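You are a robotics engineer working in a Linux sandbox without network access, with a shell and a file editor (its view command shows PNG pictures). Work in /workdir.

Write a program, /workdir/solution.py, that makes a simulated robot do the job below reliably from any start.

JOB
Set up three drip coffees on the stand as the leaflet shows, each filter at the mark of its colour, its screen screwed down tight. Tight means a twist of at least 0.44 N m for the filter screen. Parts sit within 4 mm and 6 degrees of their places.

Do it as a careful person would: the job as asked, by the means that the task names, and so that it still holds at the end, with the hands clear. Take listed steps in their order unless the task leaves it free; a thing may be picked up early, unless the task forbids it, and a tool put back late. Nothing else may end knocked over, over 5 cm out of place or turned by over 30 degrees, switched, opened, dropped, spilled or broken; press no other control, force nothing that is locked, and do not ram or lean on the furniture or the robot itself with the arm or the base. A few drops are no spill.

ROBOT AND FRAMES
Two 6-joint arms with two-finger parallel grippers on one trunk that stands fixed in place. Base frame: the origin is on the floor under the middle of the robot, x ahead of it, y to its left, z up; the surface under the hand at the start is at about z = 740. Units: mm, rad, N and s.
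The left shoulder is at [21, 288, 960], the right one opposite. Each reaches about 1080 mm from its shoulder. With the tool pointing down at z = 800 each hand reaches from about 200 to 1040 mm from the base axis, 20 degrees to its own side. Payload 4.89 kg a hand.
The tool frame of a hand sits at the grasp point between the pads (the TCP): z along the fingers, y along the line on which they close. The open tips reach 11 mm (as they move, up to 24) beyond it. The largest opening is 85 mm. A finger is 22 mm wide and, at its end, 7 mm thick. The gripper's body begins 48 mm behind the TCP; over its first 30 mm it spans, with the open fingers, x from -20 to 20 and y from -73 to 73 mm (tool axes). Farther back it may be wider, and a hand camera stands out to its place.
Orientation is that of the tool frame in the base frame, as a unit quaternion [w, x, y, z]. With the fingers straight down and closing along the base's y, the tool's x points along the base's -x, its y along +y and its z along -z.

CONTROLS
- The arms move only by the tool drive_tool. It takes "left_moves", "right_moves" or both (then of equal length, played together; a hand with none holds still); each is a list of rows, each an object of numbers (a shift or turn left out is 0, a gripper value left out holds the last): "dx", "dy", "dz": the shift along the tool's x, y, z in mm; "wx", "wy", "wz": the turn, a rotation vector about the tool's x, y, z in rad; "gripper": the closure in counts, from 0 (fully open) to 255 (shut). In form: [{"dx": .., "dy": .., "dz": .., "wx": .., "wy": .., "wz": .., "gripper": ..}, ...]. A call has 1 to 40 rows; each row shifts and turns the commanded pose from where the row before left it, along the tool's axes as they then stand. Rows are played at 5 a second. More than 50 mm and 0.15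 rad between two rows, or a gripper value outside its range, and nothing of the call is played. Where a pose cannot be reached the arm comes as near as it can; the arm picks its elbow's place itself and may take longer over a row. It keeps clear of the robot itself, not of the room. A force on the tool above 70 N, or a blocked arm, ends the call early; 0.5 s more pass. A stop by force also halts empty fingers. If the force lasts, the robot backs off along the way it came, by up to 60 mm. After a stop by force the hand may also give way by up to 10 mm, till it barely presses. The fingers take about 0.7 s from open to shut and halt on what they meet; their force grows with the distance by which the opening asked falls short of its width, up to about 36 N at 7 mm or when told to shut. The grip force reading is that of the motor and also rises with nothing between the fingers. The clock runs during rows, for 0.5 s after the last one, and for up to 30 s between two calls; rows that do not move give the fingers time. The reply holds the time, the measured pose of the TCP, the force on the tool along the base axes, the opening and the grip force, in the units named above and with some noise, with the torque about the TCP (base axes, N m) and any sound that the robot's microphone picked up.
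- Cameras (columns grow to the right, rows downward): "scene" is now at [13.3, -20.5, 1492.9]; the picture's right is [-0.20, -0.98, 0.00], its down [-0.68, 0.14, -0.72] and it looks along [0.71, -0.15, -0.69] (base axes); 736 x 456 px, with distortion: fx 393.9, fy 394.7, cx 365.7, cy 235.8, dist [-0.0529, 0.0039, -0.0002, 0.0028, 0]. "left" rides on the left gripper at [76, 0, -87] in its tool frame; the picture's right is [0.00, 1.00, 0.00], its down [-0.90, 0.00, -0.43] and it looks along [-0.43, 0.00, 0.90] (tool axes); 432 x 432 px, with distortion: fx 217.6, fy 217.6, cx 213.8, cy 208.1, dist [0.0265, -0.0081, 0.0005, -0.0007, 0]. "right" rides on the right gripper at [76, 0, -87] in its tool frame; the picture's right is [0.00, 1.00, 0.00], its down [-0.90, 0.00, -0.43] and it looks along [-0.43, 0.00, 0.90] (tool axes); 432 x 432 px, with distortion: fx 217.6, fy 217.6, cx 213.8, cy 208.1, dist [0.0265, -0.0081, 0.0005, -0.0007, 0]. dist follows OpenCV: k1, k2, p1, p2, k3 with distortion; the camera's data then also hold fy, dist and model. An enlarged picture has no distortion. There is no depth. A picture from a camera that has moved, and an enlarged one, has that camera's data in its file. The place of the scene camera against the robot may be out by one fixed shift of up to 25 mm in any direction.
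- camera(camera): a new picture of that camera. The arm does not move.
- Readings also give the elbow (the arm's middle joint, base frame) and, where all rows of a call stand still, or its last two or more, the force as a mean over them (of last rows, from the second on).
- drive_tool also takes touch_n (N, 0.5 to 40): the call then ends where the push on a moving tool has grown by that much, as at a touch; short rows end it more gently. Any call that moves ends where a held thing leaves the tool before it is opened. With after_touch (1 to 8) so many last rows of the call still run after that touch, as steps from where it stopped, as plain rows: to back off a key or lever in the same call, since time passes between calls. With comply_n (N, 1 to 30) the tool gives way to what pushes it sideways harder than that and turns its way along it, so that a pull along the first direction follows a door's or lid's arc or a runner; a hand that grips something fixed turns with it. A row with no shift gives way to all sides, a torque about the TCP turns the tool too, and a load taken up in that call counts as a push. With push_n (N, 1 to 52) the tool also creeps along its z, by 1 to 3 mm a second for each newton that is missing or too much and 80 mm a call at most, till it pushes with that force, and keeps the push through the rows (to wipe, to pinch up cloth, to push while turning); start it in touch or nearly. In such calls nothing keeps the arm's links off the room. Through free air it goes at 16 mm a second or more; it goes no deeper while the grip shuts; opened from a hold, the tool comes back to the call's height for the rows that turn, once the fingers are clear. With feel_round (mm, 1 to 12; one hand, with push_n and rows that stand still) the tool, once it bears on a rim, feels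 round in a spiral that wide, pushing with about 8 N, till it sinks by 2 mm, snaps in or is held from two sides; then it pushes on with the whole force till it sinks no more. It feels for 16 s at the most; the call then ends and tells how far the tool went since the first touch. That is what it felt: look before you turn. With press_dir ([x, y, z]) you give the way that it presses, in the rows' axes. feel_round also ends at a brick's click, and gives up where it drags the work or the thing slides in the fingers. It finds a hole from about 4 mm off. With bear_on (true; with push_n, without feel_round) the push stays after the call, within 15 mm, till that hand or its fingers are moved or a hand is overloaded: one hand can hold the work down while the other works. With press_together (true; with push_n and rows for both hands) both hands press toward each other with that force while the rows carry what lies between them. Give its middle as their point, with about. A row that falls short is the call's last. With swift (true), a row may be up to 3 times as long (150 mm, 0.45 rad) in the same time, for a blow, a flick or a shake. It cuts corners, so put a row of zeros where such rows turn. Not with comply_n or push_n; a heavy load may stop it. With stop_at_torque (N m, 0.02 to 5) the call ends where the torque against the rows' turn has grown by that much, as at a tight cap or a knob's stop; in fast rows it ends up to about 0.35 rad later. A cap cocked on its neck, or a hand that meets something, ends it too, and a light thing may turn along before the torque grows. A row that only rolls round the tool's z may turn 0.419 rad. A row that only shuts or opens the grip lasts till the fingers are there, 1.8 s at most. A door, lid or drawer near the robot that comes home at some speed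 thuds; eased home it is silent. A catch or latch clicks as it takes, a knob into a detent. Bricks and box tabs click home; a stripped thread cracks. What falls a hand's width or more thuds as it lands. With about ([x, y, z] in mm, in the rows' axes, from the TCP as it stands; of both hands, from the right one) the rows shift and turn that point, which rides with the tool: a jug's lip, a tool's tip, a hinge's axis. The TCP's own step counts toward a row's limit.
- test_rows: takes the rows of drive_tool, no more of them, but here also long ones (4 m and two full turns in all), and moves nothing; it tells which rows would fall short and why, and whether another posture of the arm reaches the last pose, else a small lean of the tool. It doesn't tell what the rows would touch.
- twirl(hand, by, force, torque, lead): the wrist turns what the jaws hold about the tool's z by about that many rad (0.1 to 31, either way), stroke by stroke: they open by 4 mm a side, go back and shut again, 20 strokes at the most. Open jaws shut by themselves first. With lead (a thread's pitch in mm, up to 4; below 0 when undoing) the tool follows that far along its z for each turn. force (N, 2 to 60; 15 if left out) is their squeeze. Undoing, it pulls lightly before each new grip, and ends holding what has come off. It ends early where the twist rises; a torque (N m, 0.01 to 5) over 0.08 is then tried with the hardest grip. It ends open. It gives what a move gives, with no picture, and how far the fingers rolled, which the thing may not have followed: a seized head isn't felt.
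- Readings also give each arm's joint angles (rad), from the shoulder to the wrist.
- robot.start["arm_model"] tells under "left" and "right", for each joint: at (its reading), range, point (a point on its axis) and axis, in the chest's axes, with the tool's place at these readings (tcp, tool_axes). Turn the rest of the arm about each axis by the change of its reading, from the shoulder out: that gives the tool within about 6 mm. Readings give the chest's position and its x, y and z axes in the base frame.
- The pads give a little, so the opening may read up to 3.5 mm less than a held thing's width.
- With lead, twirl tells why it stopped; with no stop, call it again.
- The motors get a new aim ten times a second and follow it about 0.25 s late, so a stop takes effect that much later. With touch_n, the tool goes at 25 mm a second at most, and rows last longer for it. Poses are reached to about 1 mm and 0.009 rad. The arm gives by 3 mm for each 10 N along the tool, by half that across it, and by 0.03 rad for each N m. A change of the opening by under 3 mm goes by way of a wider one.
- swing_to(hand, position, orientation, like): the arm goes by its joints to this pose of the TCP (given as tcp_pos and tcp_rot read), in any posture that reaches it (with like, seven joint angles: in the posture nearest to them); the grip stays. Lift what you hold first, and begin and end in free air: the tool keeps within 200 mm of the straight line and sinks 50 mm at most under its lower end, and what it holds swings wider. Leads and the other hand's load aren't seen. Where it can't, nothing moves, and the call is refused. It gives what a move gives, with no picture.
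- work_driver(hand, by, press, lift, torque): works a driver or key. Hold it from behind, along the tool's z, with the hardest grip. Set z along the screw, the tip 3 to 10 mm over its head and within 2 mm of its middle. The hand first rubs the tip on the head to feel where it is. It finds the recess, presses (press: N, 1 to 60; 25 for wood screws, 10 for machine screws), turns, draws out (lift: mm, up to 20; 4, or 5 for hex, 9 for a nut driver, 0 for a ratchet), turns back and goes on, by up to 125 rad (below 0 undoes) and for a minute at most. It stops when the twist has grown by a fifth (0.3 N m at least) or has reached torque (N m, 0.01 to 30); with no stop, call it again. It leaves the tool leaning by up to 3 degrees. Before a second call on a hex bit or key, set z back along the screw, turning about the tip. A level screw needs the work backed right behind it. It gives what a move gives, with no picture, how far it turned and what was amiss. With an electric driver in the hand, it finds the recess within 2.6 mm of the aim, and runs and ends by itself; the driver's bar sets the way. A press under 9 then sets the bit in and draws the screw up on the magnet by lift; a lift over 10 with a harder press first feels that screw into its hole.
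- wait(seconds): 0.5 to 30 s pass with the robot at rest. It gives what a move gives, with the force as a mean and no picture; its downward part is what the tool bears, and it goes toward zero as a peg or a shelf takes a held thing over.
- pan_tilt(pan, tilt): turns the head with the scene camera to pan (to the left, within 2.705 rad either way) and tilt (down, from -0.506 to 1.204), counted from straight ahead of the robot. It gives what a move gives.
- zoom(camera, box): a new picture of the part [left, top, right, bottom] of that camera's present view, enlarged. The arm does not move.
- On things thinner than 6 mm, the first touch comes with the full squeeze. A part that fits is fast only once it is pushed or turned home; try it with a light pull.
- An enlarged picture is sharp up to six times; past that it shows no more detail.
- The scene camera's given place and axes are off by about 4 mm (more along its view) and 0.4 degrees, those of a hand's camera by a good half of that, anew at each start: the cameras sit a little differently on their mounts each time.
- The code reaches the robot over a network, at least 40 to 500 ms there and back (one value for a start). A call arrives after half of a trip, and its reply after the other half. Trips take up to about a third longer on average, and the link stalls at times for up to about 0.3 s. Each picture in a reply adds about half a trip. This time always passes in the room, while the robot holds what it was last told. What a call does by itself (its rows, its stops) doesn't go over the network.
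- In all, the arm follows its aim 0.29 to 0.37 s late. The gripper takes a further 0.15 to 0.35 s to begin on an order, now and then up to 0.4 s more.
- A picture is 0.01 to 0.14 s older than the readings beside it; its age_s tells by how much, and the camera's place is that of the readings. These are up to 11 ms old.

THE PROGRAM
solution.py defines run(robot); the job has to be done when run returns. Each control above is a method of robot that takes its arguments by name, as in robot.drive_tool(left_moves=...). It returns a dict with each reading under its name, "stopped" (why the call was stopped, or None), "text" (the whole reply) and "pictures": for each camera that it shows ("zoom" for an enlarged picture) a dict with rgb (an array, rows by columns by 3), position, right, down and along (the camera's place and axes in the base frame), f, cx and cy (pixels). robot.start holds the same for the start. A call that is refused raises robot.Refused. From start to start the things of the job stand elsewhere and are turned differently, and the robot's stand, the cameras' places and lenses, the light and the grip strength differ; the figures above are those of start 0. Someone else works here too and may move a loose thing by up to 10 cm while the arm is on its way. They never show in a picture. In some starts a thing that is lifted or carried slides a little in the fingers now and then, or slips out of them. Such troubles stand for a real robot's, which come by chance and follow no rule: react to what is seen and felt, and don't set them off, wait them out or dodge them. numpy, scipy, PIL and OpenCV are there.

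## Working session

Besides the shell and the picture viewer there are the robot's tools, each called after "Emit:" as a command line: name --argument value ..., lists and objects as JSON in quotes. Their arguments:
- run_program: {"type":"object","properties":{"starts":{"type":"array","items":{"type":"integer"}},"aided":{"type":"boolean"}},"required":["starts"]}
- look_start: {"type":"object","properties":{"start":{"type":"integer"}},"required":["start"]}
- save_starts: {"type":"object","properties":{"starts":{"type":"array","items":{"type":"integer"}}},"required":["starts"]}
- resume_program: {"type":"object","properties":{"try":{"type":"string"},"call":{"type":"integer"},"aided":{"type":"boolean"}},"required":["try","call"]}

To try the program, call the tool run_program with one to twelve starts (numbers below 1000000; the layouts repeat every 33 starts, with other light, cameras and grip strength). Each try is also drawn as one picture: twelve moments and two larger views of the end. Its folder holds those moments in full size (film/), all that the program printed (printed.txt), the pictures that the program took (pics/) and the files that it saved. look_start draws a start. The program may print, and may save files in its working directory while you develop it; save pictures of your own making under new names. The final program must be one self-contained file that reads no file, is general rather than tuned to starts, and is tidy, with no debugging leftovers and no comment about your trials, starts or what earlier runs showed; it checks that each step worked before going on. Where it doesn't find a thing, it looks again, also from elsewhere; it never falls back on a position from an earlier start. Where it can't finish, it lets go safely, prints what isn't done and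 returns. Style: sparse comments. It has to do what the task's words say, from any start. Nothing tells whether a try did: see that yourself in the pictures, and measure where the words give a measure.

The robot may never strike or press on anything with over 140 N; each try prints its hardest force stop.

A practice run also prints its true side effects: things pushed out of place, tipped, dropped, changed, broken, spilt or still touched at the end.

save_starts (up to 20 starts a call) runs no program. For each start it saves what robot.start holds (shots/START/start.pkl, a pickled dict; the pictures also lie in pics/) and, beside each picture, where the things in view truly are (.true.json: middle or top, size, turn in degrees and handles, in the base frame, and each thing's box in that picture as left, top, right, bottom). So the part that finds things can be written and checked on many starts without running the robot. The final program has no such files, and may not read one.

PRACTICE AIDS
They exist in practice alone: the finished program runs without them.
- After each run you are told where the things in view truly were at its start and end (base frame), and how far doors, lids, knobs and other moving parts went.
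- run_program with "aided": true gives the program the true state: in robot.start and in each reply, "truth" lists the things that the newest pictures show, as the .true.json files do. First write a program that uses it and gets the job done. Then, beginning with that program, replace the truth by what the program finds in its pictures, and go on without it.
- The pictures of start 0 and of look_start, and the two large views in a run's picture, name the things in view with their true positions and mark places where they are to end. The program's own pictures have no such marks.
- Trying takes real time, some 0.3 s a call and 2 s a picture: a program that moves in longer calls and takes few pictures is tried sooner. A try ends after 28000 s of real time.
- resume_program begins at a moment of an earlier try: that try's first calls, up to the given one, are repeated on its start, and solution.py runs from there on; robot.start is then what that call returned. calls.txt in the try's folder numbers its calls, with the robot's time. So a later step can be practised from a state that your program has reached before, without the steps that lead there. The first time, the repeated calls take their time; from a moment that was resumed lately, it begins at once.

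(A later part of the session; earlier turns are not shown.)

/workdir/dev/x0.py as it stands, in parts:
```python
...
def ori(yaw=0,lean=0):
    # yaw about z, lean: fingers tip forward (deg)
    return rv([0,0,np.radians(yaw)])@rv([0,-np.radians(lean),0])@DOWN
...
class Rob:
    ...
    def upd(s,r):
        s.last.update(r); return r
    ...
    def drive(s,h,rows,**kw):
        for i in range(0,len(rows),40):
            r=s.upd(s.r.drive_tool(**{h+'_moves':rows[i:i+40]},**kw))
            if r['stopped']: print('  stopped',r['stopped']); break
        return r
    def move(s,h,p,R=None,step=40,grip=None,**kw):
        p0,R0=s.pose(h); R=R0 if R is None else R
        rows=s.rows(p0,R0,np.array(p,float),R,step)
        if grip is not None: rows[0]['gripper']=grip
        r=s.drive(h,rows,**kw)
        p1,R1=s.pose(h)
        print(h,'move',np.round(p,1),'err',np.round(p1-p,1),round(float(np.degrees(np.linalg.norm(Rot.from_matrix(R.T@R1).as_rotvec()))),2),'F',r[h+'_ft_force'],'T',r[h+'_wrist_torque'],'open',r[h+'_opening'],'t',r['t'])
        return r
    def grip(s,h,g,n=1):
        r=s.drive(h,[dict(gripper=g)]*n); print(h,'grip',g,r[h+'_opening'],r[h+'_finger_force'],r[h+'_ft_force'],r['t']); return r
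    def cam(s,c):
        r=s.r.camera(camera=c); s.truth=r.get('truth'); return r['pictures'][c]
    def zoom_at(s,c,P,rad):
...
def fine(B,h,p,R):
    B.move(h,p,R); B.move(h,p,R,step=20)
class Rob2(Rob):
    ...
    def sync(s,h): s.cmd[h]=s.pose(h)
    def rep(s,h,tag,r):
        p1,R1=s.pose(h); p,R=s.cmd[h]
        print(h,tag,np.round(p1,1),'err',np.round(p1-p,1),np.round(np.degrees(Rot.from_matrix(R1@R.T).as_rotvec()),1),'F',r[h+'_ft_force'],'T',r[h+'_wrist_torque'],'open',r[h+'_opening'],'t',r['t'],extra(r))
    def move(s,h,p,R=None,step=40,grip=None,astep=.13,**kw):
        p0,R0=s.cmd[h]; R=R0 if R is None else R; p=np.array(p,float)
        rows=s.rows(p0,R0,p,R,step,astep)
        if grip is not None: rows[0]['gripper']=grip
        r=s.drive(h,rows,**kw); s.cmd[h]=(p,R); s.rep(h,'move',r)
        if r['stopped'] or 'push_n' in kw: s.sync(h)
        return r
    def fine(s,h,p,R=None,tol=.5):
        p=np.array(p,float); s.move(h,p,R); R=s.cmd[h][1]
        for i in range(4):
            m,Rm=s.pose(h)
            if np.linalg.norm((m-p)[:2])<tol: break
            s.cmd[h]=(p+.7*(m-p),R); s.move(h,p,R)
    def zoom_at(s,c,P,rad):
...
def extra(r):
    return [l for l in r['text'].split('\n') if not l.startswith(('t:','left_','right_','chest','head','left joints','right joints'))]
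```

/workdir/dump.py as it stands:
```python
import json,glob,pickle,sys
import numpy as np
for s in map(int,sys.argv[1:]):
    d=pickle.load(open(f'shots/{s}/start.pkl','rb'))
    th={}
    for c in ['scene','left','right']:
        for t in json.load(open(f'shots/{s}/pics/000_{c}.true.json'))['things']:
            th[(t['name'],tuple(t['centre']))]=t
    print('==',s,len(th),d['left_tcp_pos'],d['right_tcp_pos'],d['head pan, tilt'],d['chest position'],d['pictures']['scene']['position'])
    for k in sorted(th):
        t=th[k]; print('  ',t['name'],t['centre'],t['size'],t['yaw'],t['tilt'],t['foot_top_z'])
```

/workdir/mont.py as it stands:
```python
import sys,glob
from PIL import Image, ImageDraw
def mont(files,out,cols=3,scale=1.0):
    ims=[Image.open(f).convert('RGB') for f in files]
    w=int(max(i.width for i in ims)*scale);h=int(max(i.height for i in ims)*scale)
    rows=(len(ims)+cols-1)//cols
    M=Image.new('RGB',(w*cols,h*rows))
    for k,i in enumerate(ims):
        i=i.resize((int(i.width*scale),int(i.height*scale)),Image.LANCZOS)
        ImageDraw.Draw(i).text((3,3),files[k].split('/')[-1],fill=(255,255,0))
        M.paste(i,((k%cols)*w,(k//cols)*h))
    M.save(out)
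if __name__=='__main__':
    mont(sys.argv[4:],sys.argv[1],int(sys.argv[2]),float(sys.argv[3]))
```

View /workdir/pics/a.png

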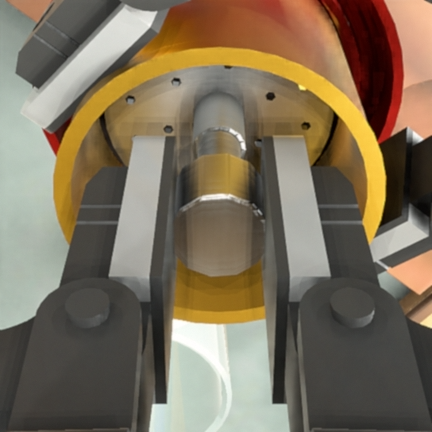

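```bash
cd /workdir; cat dev/x0.py > solution.py; cat >> solution.py <<'E'
def run(robot):
    B=Rob2(robot); h='right'; g='left'
    W=np.array([832.6,-69.6,870])
    def truth():
        B.cam('right'); print('    ',[(t['name'][-6:],t['centre'],t['yaw'],t['tilt']) for t in B.truth if np.hypot(*(np.array(t['centre'][:2])-W[:2]))<6][2:])
    def sweep(n=10,a=.06,**kw):
        out=[]
        for i in range(n):
            r=B.drive(h,[dict(wz=a)],**kw); out.append((round((r['right_wrist_torque'][2]-r['left_wrist_torque'][2])/2,2),r['right_opening'],r['right_ft_force'][2],r['right_tcp_pos'][2]))
        B.sync(h); print(out, r['right_finger_force'],r['right_ft_force'],r['left_ft_force'],extra(r))
    B.grip(h,190)
    B.move(h,[W[0],W[1],900],ori(170)); B.grip(h,255)
    r=B.drive(h,[dict(wz=.41)]*4); B.rep(h,'fast',r); truth()
    r=B.drive(h,[dict(wz=.44)]*3,swift=True); B.rep(h,'swift',r); truth(); B.sync(h)
    B.grip(h,198)
    B.move(h,[W[0],W[1],900],ori(175))
    B.fine(h,[W[0],W[1],899])
    B.move(h,[W[0],W[1],865],step=3,touch_n=6)
    B.zoom_at(h,W+[0,0,10],45)
    B.zoom_at('scene',W+[0,0,40],120)
    B.grip(h,255)
    sweep(9); truth()
    sweep(9,push_n=25); truth()
E
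```

```text
(no output)
```

Emit:
resume_program --try "009_start3" --call 214 --aided true

```text
start 3: the program ran to its end; ended at 455 s after 40 calls; force stops 0; side effects: ca cup gold is still touched; ca screen2 is still touched; picture: runs/011_start3/film.png
truly, at the start (base frame, mm): coffee stand middle [825.0, -70.0, 752.0], turned -90.0 degrees; milk glass middle [1020.0, 222.0, 776.0], turned 105.0 degrees; red drip saucer middle [739.0, 136.0, 757.0], turned -174.0 degrees; red filter cup middle [650.0, -318.0, 765.0], turned -58.0 degrees; red filter lid middle [707.0, -411.0, 766.0], turned 77.0 degrees; milk glass middle [858.0, 272.0, 784.0], turned -179.0 degrees; gold drip saucer middle [727.0, 353.0, 757.0], turned 59.0 degrees; gold filter cup middle [692.0, -116.0, 765.0], turned 0.0 degrees; gold filter lid middle [689.0, -591.0, 758.0], turned 6.0 degrees; milk glass middle [940.0, -12.0, 776.0], turned 172.0 degrees; blue drip saucer middle [940.0, 436.0, 752.0], turned -91.0 degrees; blue filter cup middle [970.0, -380.0, 765.0], turned 14.0 degrees; blue filter lid middle [687.0, 19.0, 758.0], turned -160.0 degrees; filter screen middle [809.0, -264.0, 769.0], turned -78.0 degrees; filter screen middle [892.0, -442.0, 769.0], turned -50.0 degrees; filter screen middle [741.0, -493.0, 769.0], turned -37.0 degrees
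truly, at the end (base frame, mm): coffee stand middle [825.0, -70.0, 752.0], turned -90.0 degrees; milk glass middle [1020.0, 222.0, 776.0], turned 105.0 degrees; red drip saucer middle [834.0, -68.0, 826.0], turned -109.0 degrees; red filter cup middle [650.0, -318.0, 765.0], turned -58.0 degrees; milk glass middle [834.0, -69.0, 788.0], turned 180.0 degrees; gold filter cup middle [833.0, -69.0, 852.0], turned 137.0 degrees; gold filter lid middle [689.0, -591.0, 758.0], turned 6.0 degrees; milk glass middle [940.0, -12.0, 776.0], turned 172.0 degrees; blue drip saucer middle [940.0, 436.0, 752.0], turned -91.0 degrees; blue filter lid middle [687.0, 19.0, 758.0], turned -160.0 degrees; filter screen middle [809.0, -264.0, 769.0], turned -78.0 degrees; filter screen middle [833.0, -68.0, 866.0], turned -40.0 degrees; leaflet middle [1111.0, -102.0, 873.0], turned -96.0 degrees; bamboo board middle [815.0, 245.0, 746.0], turned -90.0 degrees; bamboo board middle [815.0, -385.0, 746.0], turned -90.0 degrees
0.0] open 19.5 t 429.9 []
right move [831.5 -70.1 899. ] err [-1.1 -0.5  0. ] [-0.1 -0.1 -0. ] F [-0.5, 0.2, -1.0] T [0.01, -0.01, 0.0] open 19.5 t 430.8 []
right move [832.1 -70.2 898.9] err [-0.5 -0.6 -0.1] [-0.1 -0.1 -0. ] F [-0.1, 0.0, -0.4] T [0.0, -0.04, -0.01] open 19.5 t 431.7 []
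right move [832.1 -70.2 898.9] err [-0.5 -0.6 -0.1] [-0.1 -0.1 -0. ] F [0.1, -0.4, -0.2] T [0.0, 0.0, 0.02] open 19.5 t 432.6 []
right move [832.3 -69.4 899. ] err [-0.3  0.2  0. ] [-0.1 -0.1 -0. ] F [-0.2, -0.1, 0.6] T [0.01, 0.01, 0.01] open 19.3 t 433.5 []
  stopped stopped in row 12 (right hand): the force on the tool changed by as much as was asked; the commanded pose now lies on the row's line, as far along as the tool got
right move [833.3 -68.7 871.4] err [0.7 0.9 6.4] [-0.1 -0.1 -0. ] F [0.1, 0.2, 1.1] T [-0.03, 0.0, -0.05] open 19.3 t 436.7 ["stopped in row 12 (right hand): the force on the tool changed by as much as was asked; the commanded pose now lies on the row's line, as far along as the tool got"]
    T coffee stand [825.0, -70.0, 752.0] -90.0 0 [740.0, 764.0] {}
    T red drip saucer [834.0, -69.0, 827.0] -108.0 0 [817.0, 836.0] {}
    T milk glass [834.0, -70.0, 788.0] -179.0 0 [752.0, 824.0] {}
    T gold filter cup [833.0, -69.0, 852.0] 139.0 0 [827.0, 877.0] {}
    T filter screen [833.0, -69.0, 866.0] -31.0 0 [845.0, 887.0] {}
    T coffee stand [825.0, -70.0, 752.0] -90.0 0 [740.0, 764.0] {}
    T red drip saucer [834.0, -69.0, 827.0] -108.0 0 [817.0, 836.0] {}
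    T milk glass [834.0, -70.0, 788.0] -179.0 0 [752.0, 824.0] {}
    T gold filter cup [833.0, -69.0, 852.0] 139.0 0 [827.0, 877.0] {}
    T filter screen [833.0, -69.0, 866.0] -31.0 0 [845.0, 887.0] {}
right grip 255 15.1 43.9 [0.1, 0.0, 0.5] 438.7
[(0.09, 15.1, 0.5, 871.6), (0.08, 15.1, -0.4, 871.7), (0.15, 14.9, 2.6, 871.6), (0.23, 14.9, 2.8, 871.6), (0.28, 15.4, 3.0, 871.6), (0.27, 15.4, 2.1, 871.6), (0.22, 15.4, 2.3, 871.6), (0.18, 15.4, 3.3, 871.6), (0.14, 15.4, 2.6, 871.6)] 43.6 [-0.3, -1.3, 2.6] [1.3, 1.6, 2.4] []
     [('er cup', [833.0, -69.0, 852.0], 138.0, 0), ('screen', [833.0, -69.0, 866.0], -31.0, 0)]
[(0.1, 15.4, 11.2, 871.5), (0.12, 15.4, 21.1, 871.5), (0.18, 14.8, 23.7, 871.5), (0.34, 14.8, 24.1, 871.5), (0.44, 15.0, 23.4, 871.4), (0.47, 15.0, 26.3, 871.4), (0.51, 15.0, 26.3, 871.4), (0.48, 15.5, 25.0, 871.6), (0.46, 15.5, 24.6, 871.6)] 43.8 [-2.7, -5.8, 24.6] [1.6, 4.1, 0.0] []
     [('er cup', [833.0, -69.0, 852.0], 137.0, 0), ('screen', [833.0, -69.0, 866.0], -40.0, 0)]
```

```bash
cd /workdir; python3 mont.py pics/a.png 2 1 $(ls runs/011_start3/pics/*zoom.png | tail -2)
```

```text
(no output)
```

View /workdir/pics/a.png

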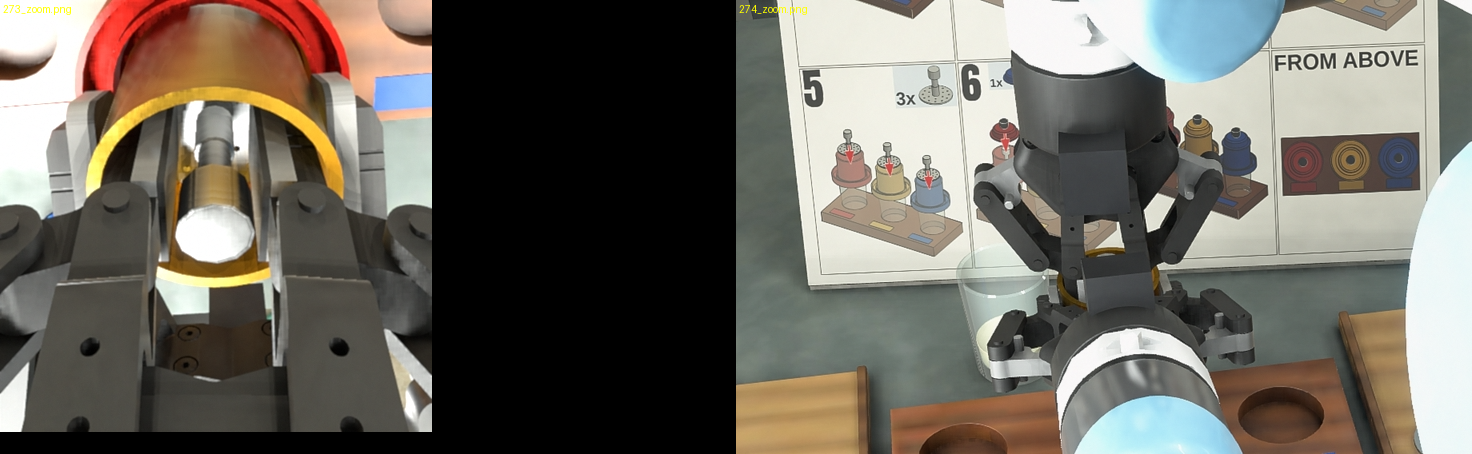

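```bash
cd /workdir; head -8 runs/011_start3/printed.txt | cut -c1-200; tail -2 runs/011_start3/calls.txt; cat dev/x0.py > solution.py; cat >> solution.py <<'E'
def run(robot):
    B=Rob2(robot); h='right'; g='left'
    W=np.array([832.6,-69.6,870])
    def truth():
        B.cam('right'); print('    ',[(t['name'][-6:],t['centre'],t['yaw'],t['tilt']) for t in B.truth if np.hypot(*(np.array(t['centre'][:2])-W[:2]))<6][2:])
    def sweep(n=10,a=.06,**kw):
        out=[]
        for i in range(n):
            r=B.drive(h,[dict(wz=a)],**kw); out.append((round((r['right_wrist_torque'][2]-r['left_wrist_torque'][2])/2,2),r['right_opening'],r['right_ft_force'][2]))
            if extra(r): print(extra(r))
        B.sync(h); print(out, r['right_finger_force'],r['right_ft_force'],r['left_ft_force'],r['right_tcp_pos'])
    sweep(10,push_n=25); truth()
    sweep(10,push_n=33); truth()
    sweep(10,push_n=42); truth()
    sweep(10,push_n=52); truth()
    sweep(10,push_n=52); truth()
E
```

```text
right grip 190 22.0 0.1 [0.0, -0.4, 0.0] 413.1
right move [831.9 -69.9 899.5] err [-0.7 -0.3 -0.5] [-0.2  0.1  0.4] F [0.4, 0.1, -0.4] T [0.01, 0.01, -0.01] open 22.0 t 418.4 []
right grip 255 15.6 44.7 [-0.7, 1.8, 0.7] 419.9
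right fast [832.1 -70.3 899.7] err [-0.5 -0.7 -0.3] [ -0.1  -0.1 -93.6] F [1.8, 0.0, -0.7] T [0.05, -0.05, 0.11] open 15.6 t 421.4 []
     [('er cup', [832.0, -70.0, 852.0], 139.0, 0), ('screen', [832.0, -70.0, 866.0], -31.0, 0)]
right swift [831.9 -69.3 899.7] err [-0.7  0.3 -0.3] [-4.000e-01 -1.000e-01 -1.692e+02] F [-0.4, 0.1, -0.4] T [-0.02, 0.01, 0.22] open 15.8 t 422.8 []
     [('er cup', [833.0, -70.0, 852.0], 138.0, 0), ('screen', [833.0, -69.0, 866.0], -31.0, 0)]
right grip 198 19.1 0.0 [0.1, 0.1, -1.0] 424.4
253 455.1 s drive_tool
254 455.1 s camera
```

Emit:
resume_program --try "011_start3" --call 253 --aided true

```text
start 3: the program ran to its end; ended at 503 s after 57 calls; force stops 0; side effects: ca cup gold is still touched; ca screen2 is still touched; picture: runs/012_start3/film.png
truly, at the start (base frame, mm): coffee stand middle [825.0, -70.0, 752.0], turned -90.0 degrees; milk glass middle [1020.0, 222.0, 776.0], turned 105.0 degrees; red drip saucer middle [739.0, 136.0, 757.0], turned -174.0 degrees; red filter cup middle [650.0, -318.0, 765.0], turned -58.0 degrees; red filter lid middle [707.0, -411.0, 766.0], turned 77.0 degrees; milk glass middle [858.0, 272.0, 784.0], turned -179.0 degrees; gold drip saucer middle [727.0, 353.0, 757.0], turned 59.0 degrees; gold filter cup middle [692.0, -116.0, 765.0], turned 0.0 degrees; gold filter lid middle [689.0, -591.0, 758.0], turned 6.0 degrees; milk glass middle [940.0, -12.0, 776.0], turned 172.0 degrees; blue drip saucer middle [940.0, 436.0, 752.0], turned -91.0 degrees; blue filter cup middle [970.0, -380.0, 765.0], turned 14.0 degrees; blue filter lid middle [687.0, 19.0, 758.0], turned -160.0 degrees; filter screen middle [809.0, -264.0, 769.0], turned -78.0 degrees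; filter screen middle [892.0, -442.0, 769.0], turned -50.0 degrees; filter screen middle [741.0, -493.0, 769.0], turned -37.0 degrees
truly, at the end (base frame, mm): coffee stand middle [825.0, -70.0, 752.0], turned -90.0 degrees; milk glass middle [1020.0, 222.0, 776.0], turned 105.0 degrees; red drip saucer middle [834.0, -68.0, 826.0], turned -111.0 degrees; red filter cup middle [650.0, -318.0, 765.0], turned -58.0 degrees; red filter lid middle [707.0, -411.0, 766.0], turned 76.0 degrees; milk glass middle [833.0, -69.0, 788.0], turned 178.0 degrees; gold filter cup middle [833.0, -67.0, 852.0], turned 136.0 degrees; gold filter lid middle [689.0, -591.0, 758.0], turned 6.0 degrees; milk glass middle [940.0, -12.0, 776.0], turned 172.0 degrees; blue drip saucer middle [940.0, 436.0, 752.0], turned -91.0 degrees; blue filter lid middle [687.0, 19.0, 758.0], turned -160.0 degrees; filter screen middle [892.0, -442.0, 769.0], turned -50.0 degrees; filter screen middle [833.0, -67.0, 866.0], turned -46.0 degrees; leaflet middle [1111.0, -102.0, 873.0], turned -96.0 degrees; bamboo board middle [815.0, 245.0, 746.0], turned -90.0 degrees; bamboo board middle [815.0, -385.0, 746.0], turned -90.0 degrees
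[(0.45, 15.6, 25.7), (0.4, 15.6, 24.4), (0.35, 15.6, 26.3), (0.3, 15.6, 24.0), (0.34, 15.1, 25.3), (0.46, 15.1, 25.9), (0.45, 15.1, 24.9), (0.52, 15.5, 25.3), (0.44, 15.5, 24.8), (0.42, 15.5, 24.0)] 44.1 [-5.5, -5.5, 24.0] [3.6, 4.4, 0.0] [833.7, -70.4, 871.3]
     [('er cup', [834.0, -68.0, 852.0], 137.0, 0), ('screen', [834.0, -68.0, 866.0], -41.0, 0)]
[(0.4, 15.5, 31.0), (0.38, 15.5, 32.0), (0.43, 15.5, 32.8), (0.41, 15.5, 33.3), (0.49, 15.5, 32.8), (0.47, 15.5, 31.9), (0.54, 15.5, 32.8), (0.52, 16.1, 31.1), (0.48, 16.1, 31.2), (0.43, 16.1, 33.3)] 44.0 [-7.7, -2.8, 33.3] [4.7, 2.9, 0.8] [833.9, -69.1, 871.1]
     [('er cup', [834.0, -68.0, 852.0], 136.0, 0), ('screen', [835.0, -68.0, 866.0], -43.0, 0)]
[(0.4, 16.1, 39.2), (0.36, 16.1, 41.1), (0.42, 16.1, 42.3), (0.45, 16.1, 42.5), (0.54, 16.1, 41.6), (0.58, 16.1, 41.3), (0.56, 16.7, 41.5), (0.53, 16.7, 41.4), (0.56, 16.7, 42.5), (0.48, 16.2, 41.0)] 43.8 [-1.3, -1.6, 41.0] [3.6, 2.7, 0.5] [835.5, -68.6, 871.0]
     [('er cup', [834.0, -69.0, 852.0], 136.0, 0), ('screen', [834.0, -69.0, 866.0], -44.0, 0)]
[(0.41, 16.2, 47.5), (0.41, 16.2, 50.6), (0.47, 16.2, 51.4), (0.55, 16.2, 51.4), (0.57, 16.2, 52.3), (0.6, 16.4, 49.9), (0.59, 16.4, 53.1), (0.56, 16.4, 52.1), (0.53, 16.4, 52.8), (0.47, 16.4, 52.2)] 43.9 [0.0, -3.9, 52.2] [2.2, 4.1, 0.5] [837.4, -70.1, 870.8]
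     [('er cup', [833.0, -68.0, 852.0], 136.0, 0), ('screen', [833.0, -68.0, 866.0], -45.0, 0)]
[(0.46, 16.1, 51.3), (0.55, 16.1, 53.5), (0.63, 16.1, 49.7), (0.66, 16.1, 51.9), (0.63, 16.3, 53.4), (0.6, 16.3, 50.8), (0.57, 16.3, 52.8), (0.53, 16.3, 51.7), (0.49, 16.3, 53.0), (0.48, 16.3, 52.8)] 43.3 [-2.2, -13.8, 52.8] [0.9, 7.3, 0.6] [836.9, -72.7, 870.8]
     [('er cup', [833.0, -67.0, 852.0], 136.0, 0), ('screen', [833.0, -67.0, 866.0], -46.0, 0)]
```

```bash
cd /workdir; awk '$2>330 && $2<340' runs/009_start3/calls.txt; cat dev/x0.py > solution.py; cat >> solution.py <<'E'
def run(robot):
    B=Rob2(robot); h='right'; g='left'
    W=np.array([832.4,-69.8,870])
    def rel():
        B.cam('right'); T=[t['yaw'] for t in B.truth if np.hypot(*(np.array(t['centre'][:2])-W[:2]))<6][2:]; return (T[1]-T[0])%360
    def sweep(n=10,a=.06,look=False,**kw):
        out=[]
        for i in range(n):
            r=B.drive(h,[dict(wz=a)],**kw); out.append((round((r['right_wrist_torque'][2]-r['left_wrist_torque'][2])/2,2),r['right_ft_force'][2])+((rel(),) if look else ()))
            if extra(r): print(extra(r))
        B.sync(h); print(out, r['right_finger_force'],r['right_ft_force'],r['left_ft_force'],r['right_tcp_pos'])
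    B.grip(h,198)
    B.move(h,[W[0],W[1],900],ori(180-10))
    B.fine(h,[W[0],W[1],899])
    B.move(h,[W[0],W[1],865],step=3,touch_n=6)
    B.move(h,B.cmd[h][0]+[0,0,1.5])
    B.grip(h,255)
    print(rel()); sweep(5); print(rel()); sweep(8,push_n=50); print(rel())
    B.move(h,[W[0],W[1],874])
    B.grip(h,198);B.move(h,[W[0],W[1],874],ori(170)); B.grip(h,255)
    sweep(8,.12); print(rel())
    sweep(26,.03,look=True)
    sweep(22,.03,look=True,push_n=35)
E
```

```text
168 331.7 s drive_tool
169 332.8 s wait
170 332.9 s camera
171 334.2 s drive_tool
172 337.3 s drive_tool
173 338.2 s drive_tool
```

Emit:
resume_program --try "009_start3" --call 172 --aided true

```text
start 3: the program ran to its end; ended at 427 s after 133 calls; force stops 0; side effects: ca cup gold is still touched; ca screen2 is still touched; picture: runs/013_start3/film.png
truly, at the start (base frame, mm): coffee stand middle [825.0, -70.0, 752.0], turned -90.0 degrees; milk glass middle [1020.0, 222.0, 776.0], turned 105.0 degrees; red drip saucer middle [739.0, 136.0, 757.0], turned -174.0 degrees; red filter cup middle [650.0, -318.0, 765.0], turned -58.0 degrees; red filter lid middle [707.0, -411.0, 766.0], turned 77.0 degrees; milk glass middle [858.0, 272.0, 784.0], turned -179.0 degrees; gold drip saucer middle [727.0, 353.0, 757.0], turned 59.0 degrees; gold filter cup middle [692.0, -116.0, 765.0], turned 0.0 degrees; gold filter lid middle [689.0, -591.0, 758.0], turned 6.0 degrees; milk glass middle [940.0, -12.0, 776.0], turned 172.0 degrees; blue drip saucer middle [940.0, 436.0, 752.0], turned -91.0 degrees; blue filter cup middle [970.0, -380.0, 765.0], turned 14.0 degrees; blue filter lid middle [687.0, 19.0, 758.0], turned -160.0 degrees; filter screen middle [809.0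, -264.0, 769.0], turned -78.0 degrees; filter screen middle [892.0, -442.0, 769.0], turned -50.0 degrees; filter screen middle [741.0, -493.0, 769.0], turned -37.0 degrees
truly, at the end (base frame, mm): coffee stand middle [825.0, -70.0, 752.0], turned -90.0 degrees; milk glass middle [1020.0, 222.0, 776.0], turned 105.0 degrees; red drip saucer middle [834.0, -69.0, 826.0], turned -107.0 degrees; red filter cup middle [650.0, -318.0, 765.0], turned -58.0 degrees; milk glass middle [834.0, -69.0, 788.0], turned -180.0 degrees; gold filter cup middle [833.0, -69.0, 852.0], turned 139.0 degrees; gold filter lid middle [689.0, -591.0, 758.0], turned 6.0 degrees; milk glass middle [940.0, -12.0, 776.0], turned 172.0 degrees; blue drip saucer middle [940.0, 436.0, 752.0], turned -91.0 degrees; blue filter cup middle [970.0, -380.0, 765.0], turned 14.0 degrees; filter screen middle [809.0, -264.0, 769.0], turned -78.0 degrees; filter screen middle [833.0, -69.0, 866.0], turned -18.0 degrees; leaflet middle [1111.0, -102.0, 873.0], turned -96.0 degrees; bamboo board middle [815.0, 245.0, 746.0], turned -90.0 degrees; bamboo board middle [815.0, -385.0, 746.0], turned -90.0 degrees
ong as the tool got
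right move [832.5 -70.  872.2] err [ 0.1 -0.2  7.2] [-0.3  0.3  0.1] F [0.5, -0.1, 0.9] T [-0.01, 0.02, 0.01] open 19.2 t 350.2 ["stopped in row 12 (right hand): the force on the tool changed by as much as was asked; the commanded pose now lies on the row's line, as far along as the tool got"]
right move [831.7 -69.8 873. ] err [-0.8  0.2 -0.7] [ 0.1 -0.  -0. ] F [1.0, 0.5, -1.0] T [0.03, -0.02, -0.02] open 19.2 t 351.1 []
right grip 255 15.5 44.7 [1.0, 1.5, -0.6] 352.4
336.0
[(0.04, -0.2), (0.05, -0.3), (0.06, 0.0), (0.03, 0.0), (0.06, 0.8)] 44.5 [1.1, 2.6, 0.8] [-0.7, -1.4, 2.7] [832.1, -69.6, 873.3]
319.0
[(0.05, 10.0), (0.04, 19.6), (0.05, 27.7), (0.06, 38.6), (0.04, 45.5), (0.07, 48.5), (0.03, 48.6), (0.05, 48.7)] 44.6 [-5.9, -1.2, 48.7] [3.9, -0.6, 0.4] [832.8, -69.3, 871.7]
295.0
right move [832.7 -69.3 871.7] err [ 0.3  0.5 -2.3] [ 0.1 -0.1  0. ] F [-5.8, -0.4, 45.7] T [-0.25, 0.15, 0.03] open 15.6 t 365.4 []
right grip 198 19.6 0.1 [-0.5, 0.1, 0.9] 367.5
right move [832.9 -69.2 871.6] err [ 0.5  0.6 -2.4] [ 0.1  0.2 -0.3] F [-5.5, -1.9, 43.7] T [-0.04, 0.17, -0.09] open 19.6 t 369.4 []
right grip 255 15.3 42.4 [-5.1, -2.0, 44.3] 371.1
[(0.02, 44.3), (0.04, 44.0), (0.06, 44.2), (0.05, 44.1), (0.05, 43.8), (0.03, 44.1), (0.05, 44.0), (0.07, 43.5)] 42.3 [-3.8, -2.4, 43.5] [2.7, -0.5, -0.8] [832.9, -69.5, 871.6]
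285.0
[(0.03, 43.3, 283.0), (0.06, 43.9, 281.0), (0.03, 44.5, 280.0), (0.03, 43.4, 278.0), (0.06, 44.4, 276.0), (0.06, 45.3, 275.0), (0.05, 44.6, 273.0), (0.05, 43.5, 271.0), (0.04, 44.2, 269.0), (0.06, 44.6, 268.0), (0.03, 44.0, 266.0), (0.08, 41.8, 264.0), (0.08, 43.8, 263.0), (0.06, 44.4, 261.0), (0.05, 45.2, 259.0), (0.06, 41.8, 257.0), (0.09, 43.3, 256.0), (0.03, 43.8, 254.0), (0.07, 45.4, 252.0), (0.05, 44.8, 251.0), (0.06, 44.8, 249.0), (0.07, 43.8, 247.0), (0.04, 45.1, 245.0), (0.06, 45.5, 244.0), (0.01, 44.1, 242.0), (0.04, 45.2, 241.0)] 41.9 [-6.9, -1.3, 45.2] [4.1, 0.0, 1.0] [833.1, -69.4, 871.4]
[(0.03, 37.5, 239.0), (0.07, 35.3, 237.0), (0.03, 36.3, 235.0), (0.04, 36.2, 234.0), (0.06, 34.9, 232.0), (0.04, 35.7, 230.0), (0.06, 35.4, 228.0), (0.04, 35.1, 227.0), (0.06, 35.3, 225.0), (0.05, 35.3, 224.0), (0.06, 34.4, 222.0), (0.03, 35.9, 220.0), (0.08, 33.2, 218.0), (0.04, 34.5, 217.0), (0.06, 34.1, 215.0), (0.05, 35.0, 213.0), (0.06, 35.9, 212.0), (0.05, 36.2, 210.0), (0.06, 34.4, 208.0), (0.05, 34.5, 206.0), (0.06, 35.2, 205.0), (0.06, 35.2, 203.0)] 41.8 [-4.0, -1.1, 35.2] [3.7, 1.7, -0.2] [832.9, -69.5, 871.3]
```

```bash
cd /workdir; grep -v 'right move' runs/013_start3/printed.txt
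```

```text
right grip 198 19.2 0.1 [0.0, -0.2, -0.4] 340.9
  stopped stopped in row 12 (right hand): the force on the tool changed by as much as was asked; the commanded pose now lies on the row's line, as far along as the tool got
right grip 255 15.5 44.7 [1.0, 1.5, -0.6] 352.4
336.0
[(0.04, -0.2), (0.05, -0.3), (0.06, 0.0), (0.03, 0.0), (0.06, 0.8)] 44.5 [1.1, 2.6, 0.8] [-0.7, -1.4, 2.7] [832.1, -69.6, 873.3]
319.0
[(0.05, 10.0), (0.04, 19.6), (0.05, 27.7), (0.06, 38.6), (0.04, 45.5), (0.07, 48.5), (0.03, 48.6), (0.05, 48.7)] 44.6 [-5.9, -1.2, 48.7] [3.9, -0.6, 0.4] [832.8, -69.3, 871.7]
295.0
right grip 198 19.6 0.1 [-0.5, 0.1, 0.9] 367.5
right grip 255 15.3 42.4 [-5.1, -2.0, 44.3] 371.1
[(0.02, 44.3), (0.04, 44.0), (0.06, 44.2), (0.05, 44.1), (0.05, 43.8), (0.03, 44.1), (0.05, 44.0), (0.07, 43.5)] 42.3 [-3.8, -2.4, 43.5] [2.7, -0.5, -0.8] [832.9, -69.5, 871.6]
285.0
[(0.03, 43.3, 283.0), (0.06, 43.9, 281.0), (0.03, 44.5, 280.0), (0.03, 43.4, 278.0), (0.06, 44.4, 276.0), (0.06, 45.3, 275.0), (0.05, 44.6, 273.0), (0.05, 43.5, 271.0), (0.04, 44.2, 269.0), (0.06, 44.6, 268.0), (0.03, 44.0, 266.0), (0.08, 41.8, 264.0), (0.08, 43.8, 263.0), (0.06, 44.4, 261.0), (0.05, 45.2, 259.0), (0.06, 41.8, 257.0), (0.09, 43.3, 256.0), (0.03, 43.8, 254.0), (0.07, 45.4, 252.0), (0.05, 44.8, 251.0), (0.06, 44.8, 249.0), (0.07, 43.8, 247.0), (0.04, 45.1, 245.0), (0.06, 45.5, 244.0), (0.01, 44.1, 242.0), (0.04, 45.2, 241.0)] 41.9 [-6.9, -1.3, 45.2] [4.1, 0.0, 1.0] [833.1, -69.4, 871.4]
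[(0.03, 37.5, 239.0), (0.07, 35.3, 237.0), (0.03, 36.3, 235.0), (0.04, 36.2, 234.0), (0.06, 34.9, 232.0), (0.04, 35.7, 230.0), (0.06, 35.4, 228.0), (0.04, 35.1, 227.0), (0.06, 35.3, 225.0), (0.05, 35.3, 224.0), (0.06, 34.4, 222.0), (0.03, 35.9, 220.0), (0.08, 33.2, 218.0), (0.04, 34.5, 217.0), (0.06, 34.1, 215.0), (0.05, 35.0, 213.0), (0.06, 35.9, 212.0), (0.05, 36.2, 210.0), (0.06, 34.4, 208.0), (0.05, 34.5, 206.0), (0.06, 35.2, 205.0), (0.06, 35.2, 203.0)] 41.8 [-4.0, -1.1, 35.2] [3.7, 1.7, -0.2] [832.9, -69.5, 871.3]
```

```bash
cd /workdir; cat dev/x0.py > solution.py; cat >> solution.py <<'E'
def run(robot):
    t0=time.time()
    B=Rob2(robot); h='right'
    c=np.array([784,-104.]); yaw=-13
    ex=np.array([np.cos(np.radians(yaw)),np.sin(np.radians(yaw))]); ey=np.array([-ex[1],ex[0]])
    P=c+ey*8-ex*47
    R=ori(yaw+90)
    B.move(h,[P[0],P[1],900],R,grip=70)
    B.fine(h,[P[0],P[1],800])
    B.move(h,[P[0],P[1],765],step=5,touch_n=5)
    B.move(h,B.cmd[h][0]+[0,0,2])
    B.grip(h,255)
    B.zoom_at('scene',np.r_[c,760],200)
    p=B.cmd[h][0]
    B.move(h,p+[0,0,15],step=5); B.upd(robot.wait(seconds=1)); print(B.last['right_ft_force'],B.last['right_wrist_torque'])
    B.zoom_at('scene',np.r_[c,760],200)
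    B.move(h,p+[-40,0,15],ori(yaw+90-35),step=10,astep=.05)
    B.move(h,p+[-40,0,-5],step=3,touch_n=8)
    B.grip(h,70)
    B.move(h,p+[-40,0,150])
    B.zoom_at('scene',np.r_[c,760],200)
    print(time.time()-t0)
E
python3 dump.py 13
```

```text
== 13 16 [549.8, 109.3, 1053.8] [588.6, -399.6, 1046.4] [0.059, 0.66] [-0.1, -0.1, 960.0] [  21.     6.3 1503.6]
   blue drip saucer [813.0, 284.0, 757.0] [80.0, 80.0, 19.0] 14.0 0 [748.0, 767.0]
   blue filter cup [645.0, -339.0, 765.0] [56.0, 56.0, 50.0] -83.0 0 [740.0, 790.0]
   blue filter lid [632.0, -452.0, 758.0] [59.0, 56.0, 36.0] 132.0 0 [740.0, 776.0]
   coffee stand [784.0, -104.0, 752.0] [270.0, 110.0, 24.0] -13.0 0 [740.0, 764.0]
   filter screen [730.0, -314.0, 769.0] [46.0, 44.0, 42.0] 66.0 0 [748.0, 790.0]
   filter screen [795.0, -426.0, 769.0] [46.0, 44.0, 42.0] 178.0 0 [748.0, 790.0]
   filter screen [828.0, -508.0, 769.0] [46.0, 44.0, 42.0] 100.0 0 [748.0, 790.0]
   gold drip saucer [694.0, 103.0, 757.0] [80.0, 80.0, 19.0] -119.0 0 [748.0, 767.0]
   gold filter cup [901.0, -330.0, 773.0] [56.0, 56.0, 50.0] -90.0 0 [748.0, 798.0]
   gold filter lid [904.0, -480.0, 766.0] [59.0, 56.0, 36.0] -70.0 0 [748.0, 784.0]
   milk glass [832.0, 85.0, 784.0] [56.0, 56.0, 72.0] -124.0 0 [748.0, 820.0]
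   milk glass [936.0, 306.0, 784.0] [56.0, 56.0, 72.0] -69.0 0 [748.0, 820.0]
   milk glass [961.0, 147.0, 780.0] [56.0, 56.0, 72.0] -49.0 13 [736.0, 824.0]
   red drip saucer [725.0, 416.0, 749.0] [80.0, 80.0, 19.0] 98.0 0 [740.0, 759.0]
   red filter cup [835.0, -242.0, 765.0] [56.0, 56.0, 50.0] 68.0 0 [740.0, 790.0]
   red filter lid [1078.0, -510.0, 758.0] [59.0, 56.0, 36.0] -178.0 0 [740.0, 776.0]
```

Emit:
run_program --starts '[13]' --aided true

```text
start 13: the program ran to its end; ended at 32 s after 17 calls; force stops 0; side effects: none; picture: runs/014_start13/film.png
truly, at the start (base frame, mm): coffee stand middle [784.0, -104.0, 752.0], turned -13.0 degrees; milk glass middle [936.0, 306.0, 784.0], turned -69.0 degrees; red drip saucer middle [725.0, 416.0, 749.0], turned 98.0 degrees; red filter cup middle [835.0, -242.0, 765.0], turned 68.0 degrees; red filter lid middle [1078.0, -510.0, 758.0], turned -178.0 degrees; milk glass middle [961.0, 147.0, 780.0], turned -49.0 degrees; gold drip saucer middle [694.0, 103.0, 757.0], turned -119.0 degrees; gold filter cup middle [901.0, -330.0, 773.0], turned -90.0 degrees; gold filter lid middle [904.0, -480.0, 766.0], turned -70.0 degrees; milk glass middle [832.0, 85.0, 784.0], turned -124.0 degrees; blue drip saucer middle [813.0, 284.0, 757.0], turned 14.0 degrees; blue filter cup middle [645.0, -339.0, 765.0], turned -83.0 degrees; blue filter lid middle [632.0, -452.0, 758.0], turned 132.0 degrees; filter screen middle [730.0, -314.0, 769.0], turned 66.0 degrees; filter screen middle [795.0, -426.0, 769.0], turned 178.0 degrees; filter screen middle [828.0, -508.0, 769.0], turned 100.0 degrees
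truly, at the end (base frame, mm): coffee stand middle [724.0, -126.0, 752.0], turned -48.0 degrees; milk glass middle [936.0, 306.0, 784.0], turned -69.0 degrees; red drip saucer middle [725.0, 416.0, 749.0], turned 98.0 degrees; red filter cup middle [728.0, -253.0, 765.0], turned 96.0 degrees; red filter lid middle [1078.0, -510.0, 758.0], turned -178.0 degrees; milk glass middle [961.0, 147.0, 780.0], turned -49.0 degrees; gold drip saucer middle [694.0, 103.0, 757.0], turned -119.0 degrees; gold filter cup middle [898.0, -339.0, 773.0], turned -90.0 degrees; gold filter lid middle [902.0, -489.0, 766.0], turned -70.0 degrees; milk glass middle [832.0, 85.0, 784.0], turned -124.0 degrees; blue drip saucer middle [813.0, 284.0, 757.0], turned 14.0 degrees; blue filter cup middle [645.0, -339.0, 765.0], turned -83.0 degrees; blue filter lid middle [632.0, -452.0, 758.0], turned 132.0 degrees; filter screen middle [727.0, -324.0, 769.0], turned 67.0 degrees; filter screen middle [793.0, -435.0, 769.0], turned 179.0 degrees; bamboo board middle [815.0, 195.0, 746.0], turned -90.0 degrees
right move [738.9 -85.4 899.8] err [-1.1  0.2 -0.2] [-0.3  0.   0. ] F [0.2, -0.8, 0.5] T [0.02, -0.03, 0.03] open 62.3 t 5.6 []
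right move [740.4 -84.7 799.9] err [ 0.4  0.9 -0.1] [-0.3 -0.1 -0.1] F [0.7, 0.3, -0.3] T [-0.01, 0.01, -0.03] open 62.3 t 7.3 []
right move [740.2 -85.9 799.7] err [ 0.2 -0.3 -0.3] [-0.1 -0.1 -0.1] F [-0.3, 0.8, -0.1] T [0.02, 0.02, -0.02] open 62.3 t 8.7 []
  stopped stopped in row 7 (right hand): the force on the tool changed by as much as was asked; the commanded pose now lies on the row's line, as far along as the tool got
right move [739.7 -86.  770.2] err [-0.3 -0.4  5.2] [-0.2  0.  -0.1] F [0.2, 0.5, 1.3] T [0.03, 0.04, 0.01] open 62.3 t 11.5 ["stopped in row 7 (right hand): the force on the tool changed by as much as was asked; the commanded pose now lies on the row's line, as far along as the tool got"]
right move [739.7 -85.9 772.3] err [0.  0.1 0.1] [-0.1 -0.1  0. ] F [-0.6, 0.2, 0.5] T [-0.04, -0.01, -0.04] open 62.3 t 13.0 []
right grip 255 43.0 28.7 [-1.6, 1.6, 6.3] 15.6
    T coffee stand [784.0, -104.0, 752.0] -13.0 0 [740.0, 764.0] {}
right move [739.2 -87.5 786.8] err [-0.5 -1.5 -0.4] [ 0.2  0.3 -0. ] F [0.3, 0.8, -5.6] T [0.14, 0.21, -0.01] open 43.0 t 18.2 []
[0.6, 0.0, -5.3] [0.09, 0.2, -0.01]
    T coffee stand [783.0, -106.0, 764.0] -13.0 0 [751.0, 777.0] {}
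right move [699.5 -86.  786. ] err [-0.2  0.  -1.2] [0.2 0.1 0.3] F [0.4, 0.9, -4.4] T [0.26, 0.09, 0.05] open 43.0 t 24.9 []
  stopped stopped in row 7 (right hand): the force on the tool changed by as much as was asked; the commanded pose now lies on the row's line, as far along as the tool got
right move [698.8 -85.8 774.3] err [-0.9  0.2  7.1] [-0.1 -0.   0.2] F [-0.3, 0.1, -2.7] T [0.1, -0.12, -0.08] open 43.1 t 27.4 ["stopped in row 7 (right hand): the force on the tool changed by as much as was asked; the commanded pose now lies on the row's line, as far along as the tool got"]
right grip 70 61.6 0.0 [0.0, -0.5, -0.4] 29.2
right move [700.9 -85.1 924. ] err [1.2 0.9 1.8] [ 0.  -0.1  0. ] F [-0.6, 0.5, 0.6] T [0.01, -0.03, 0.03] open 61.6 t 31.1 []
38.59811353683472
```

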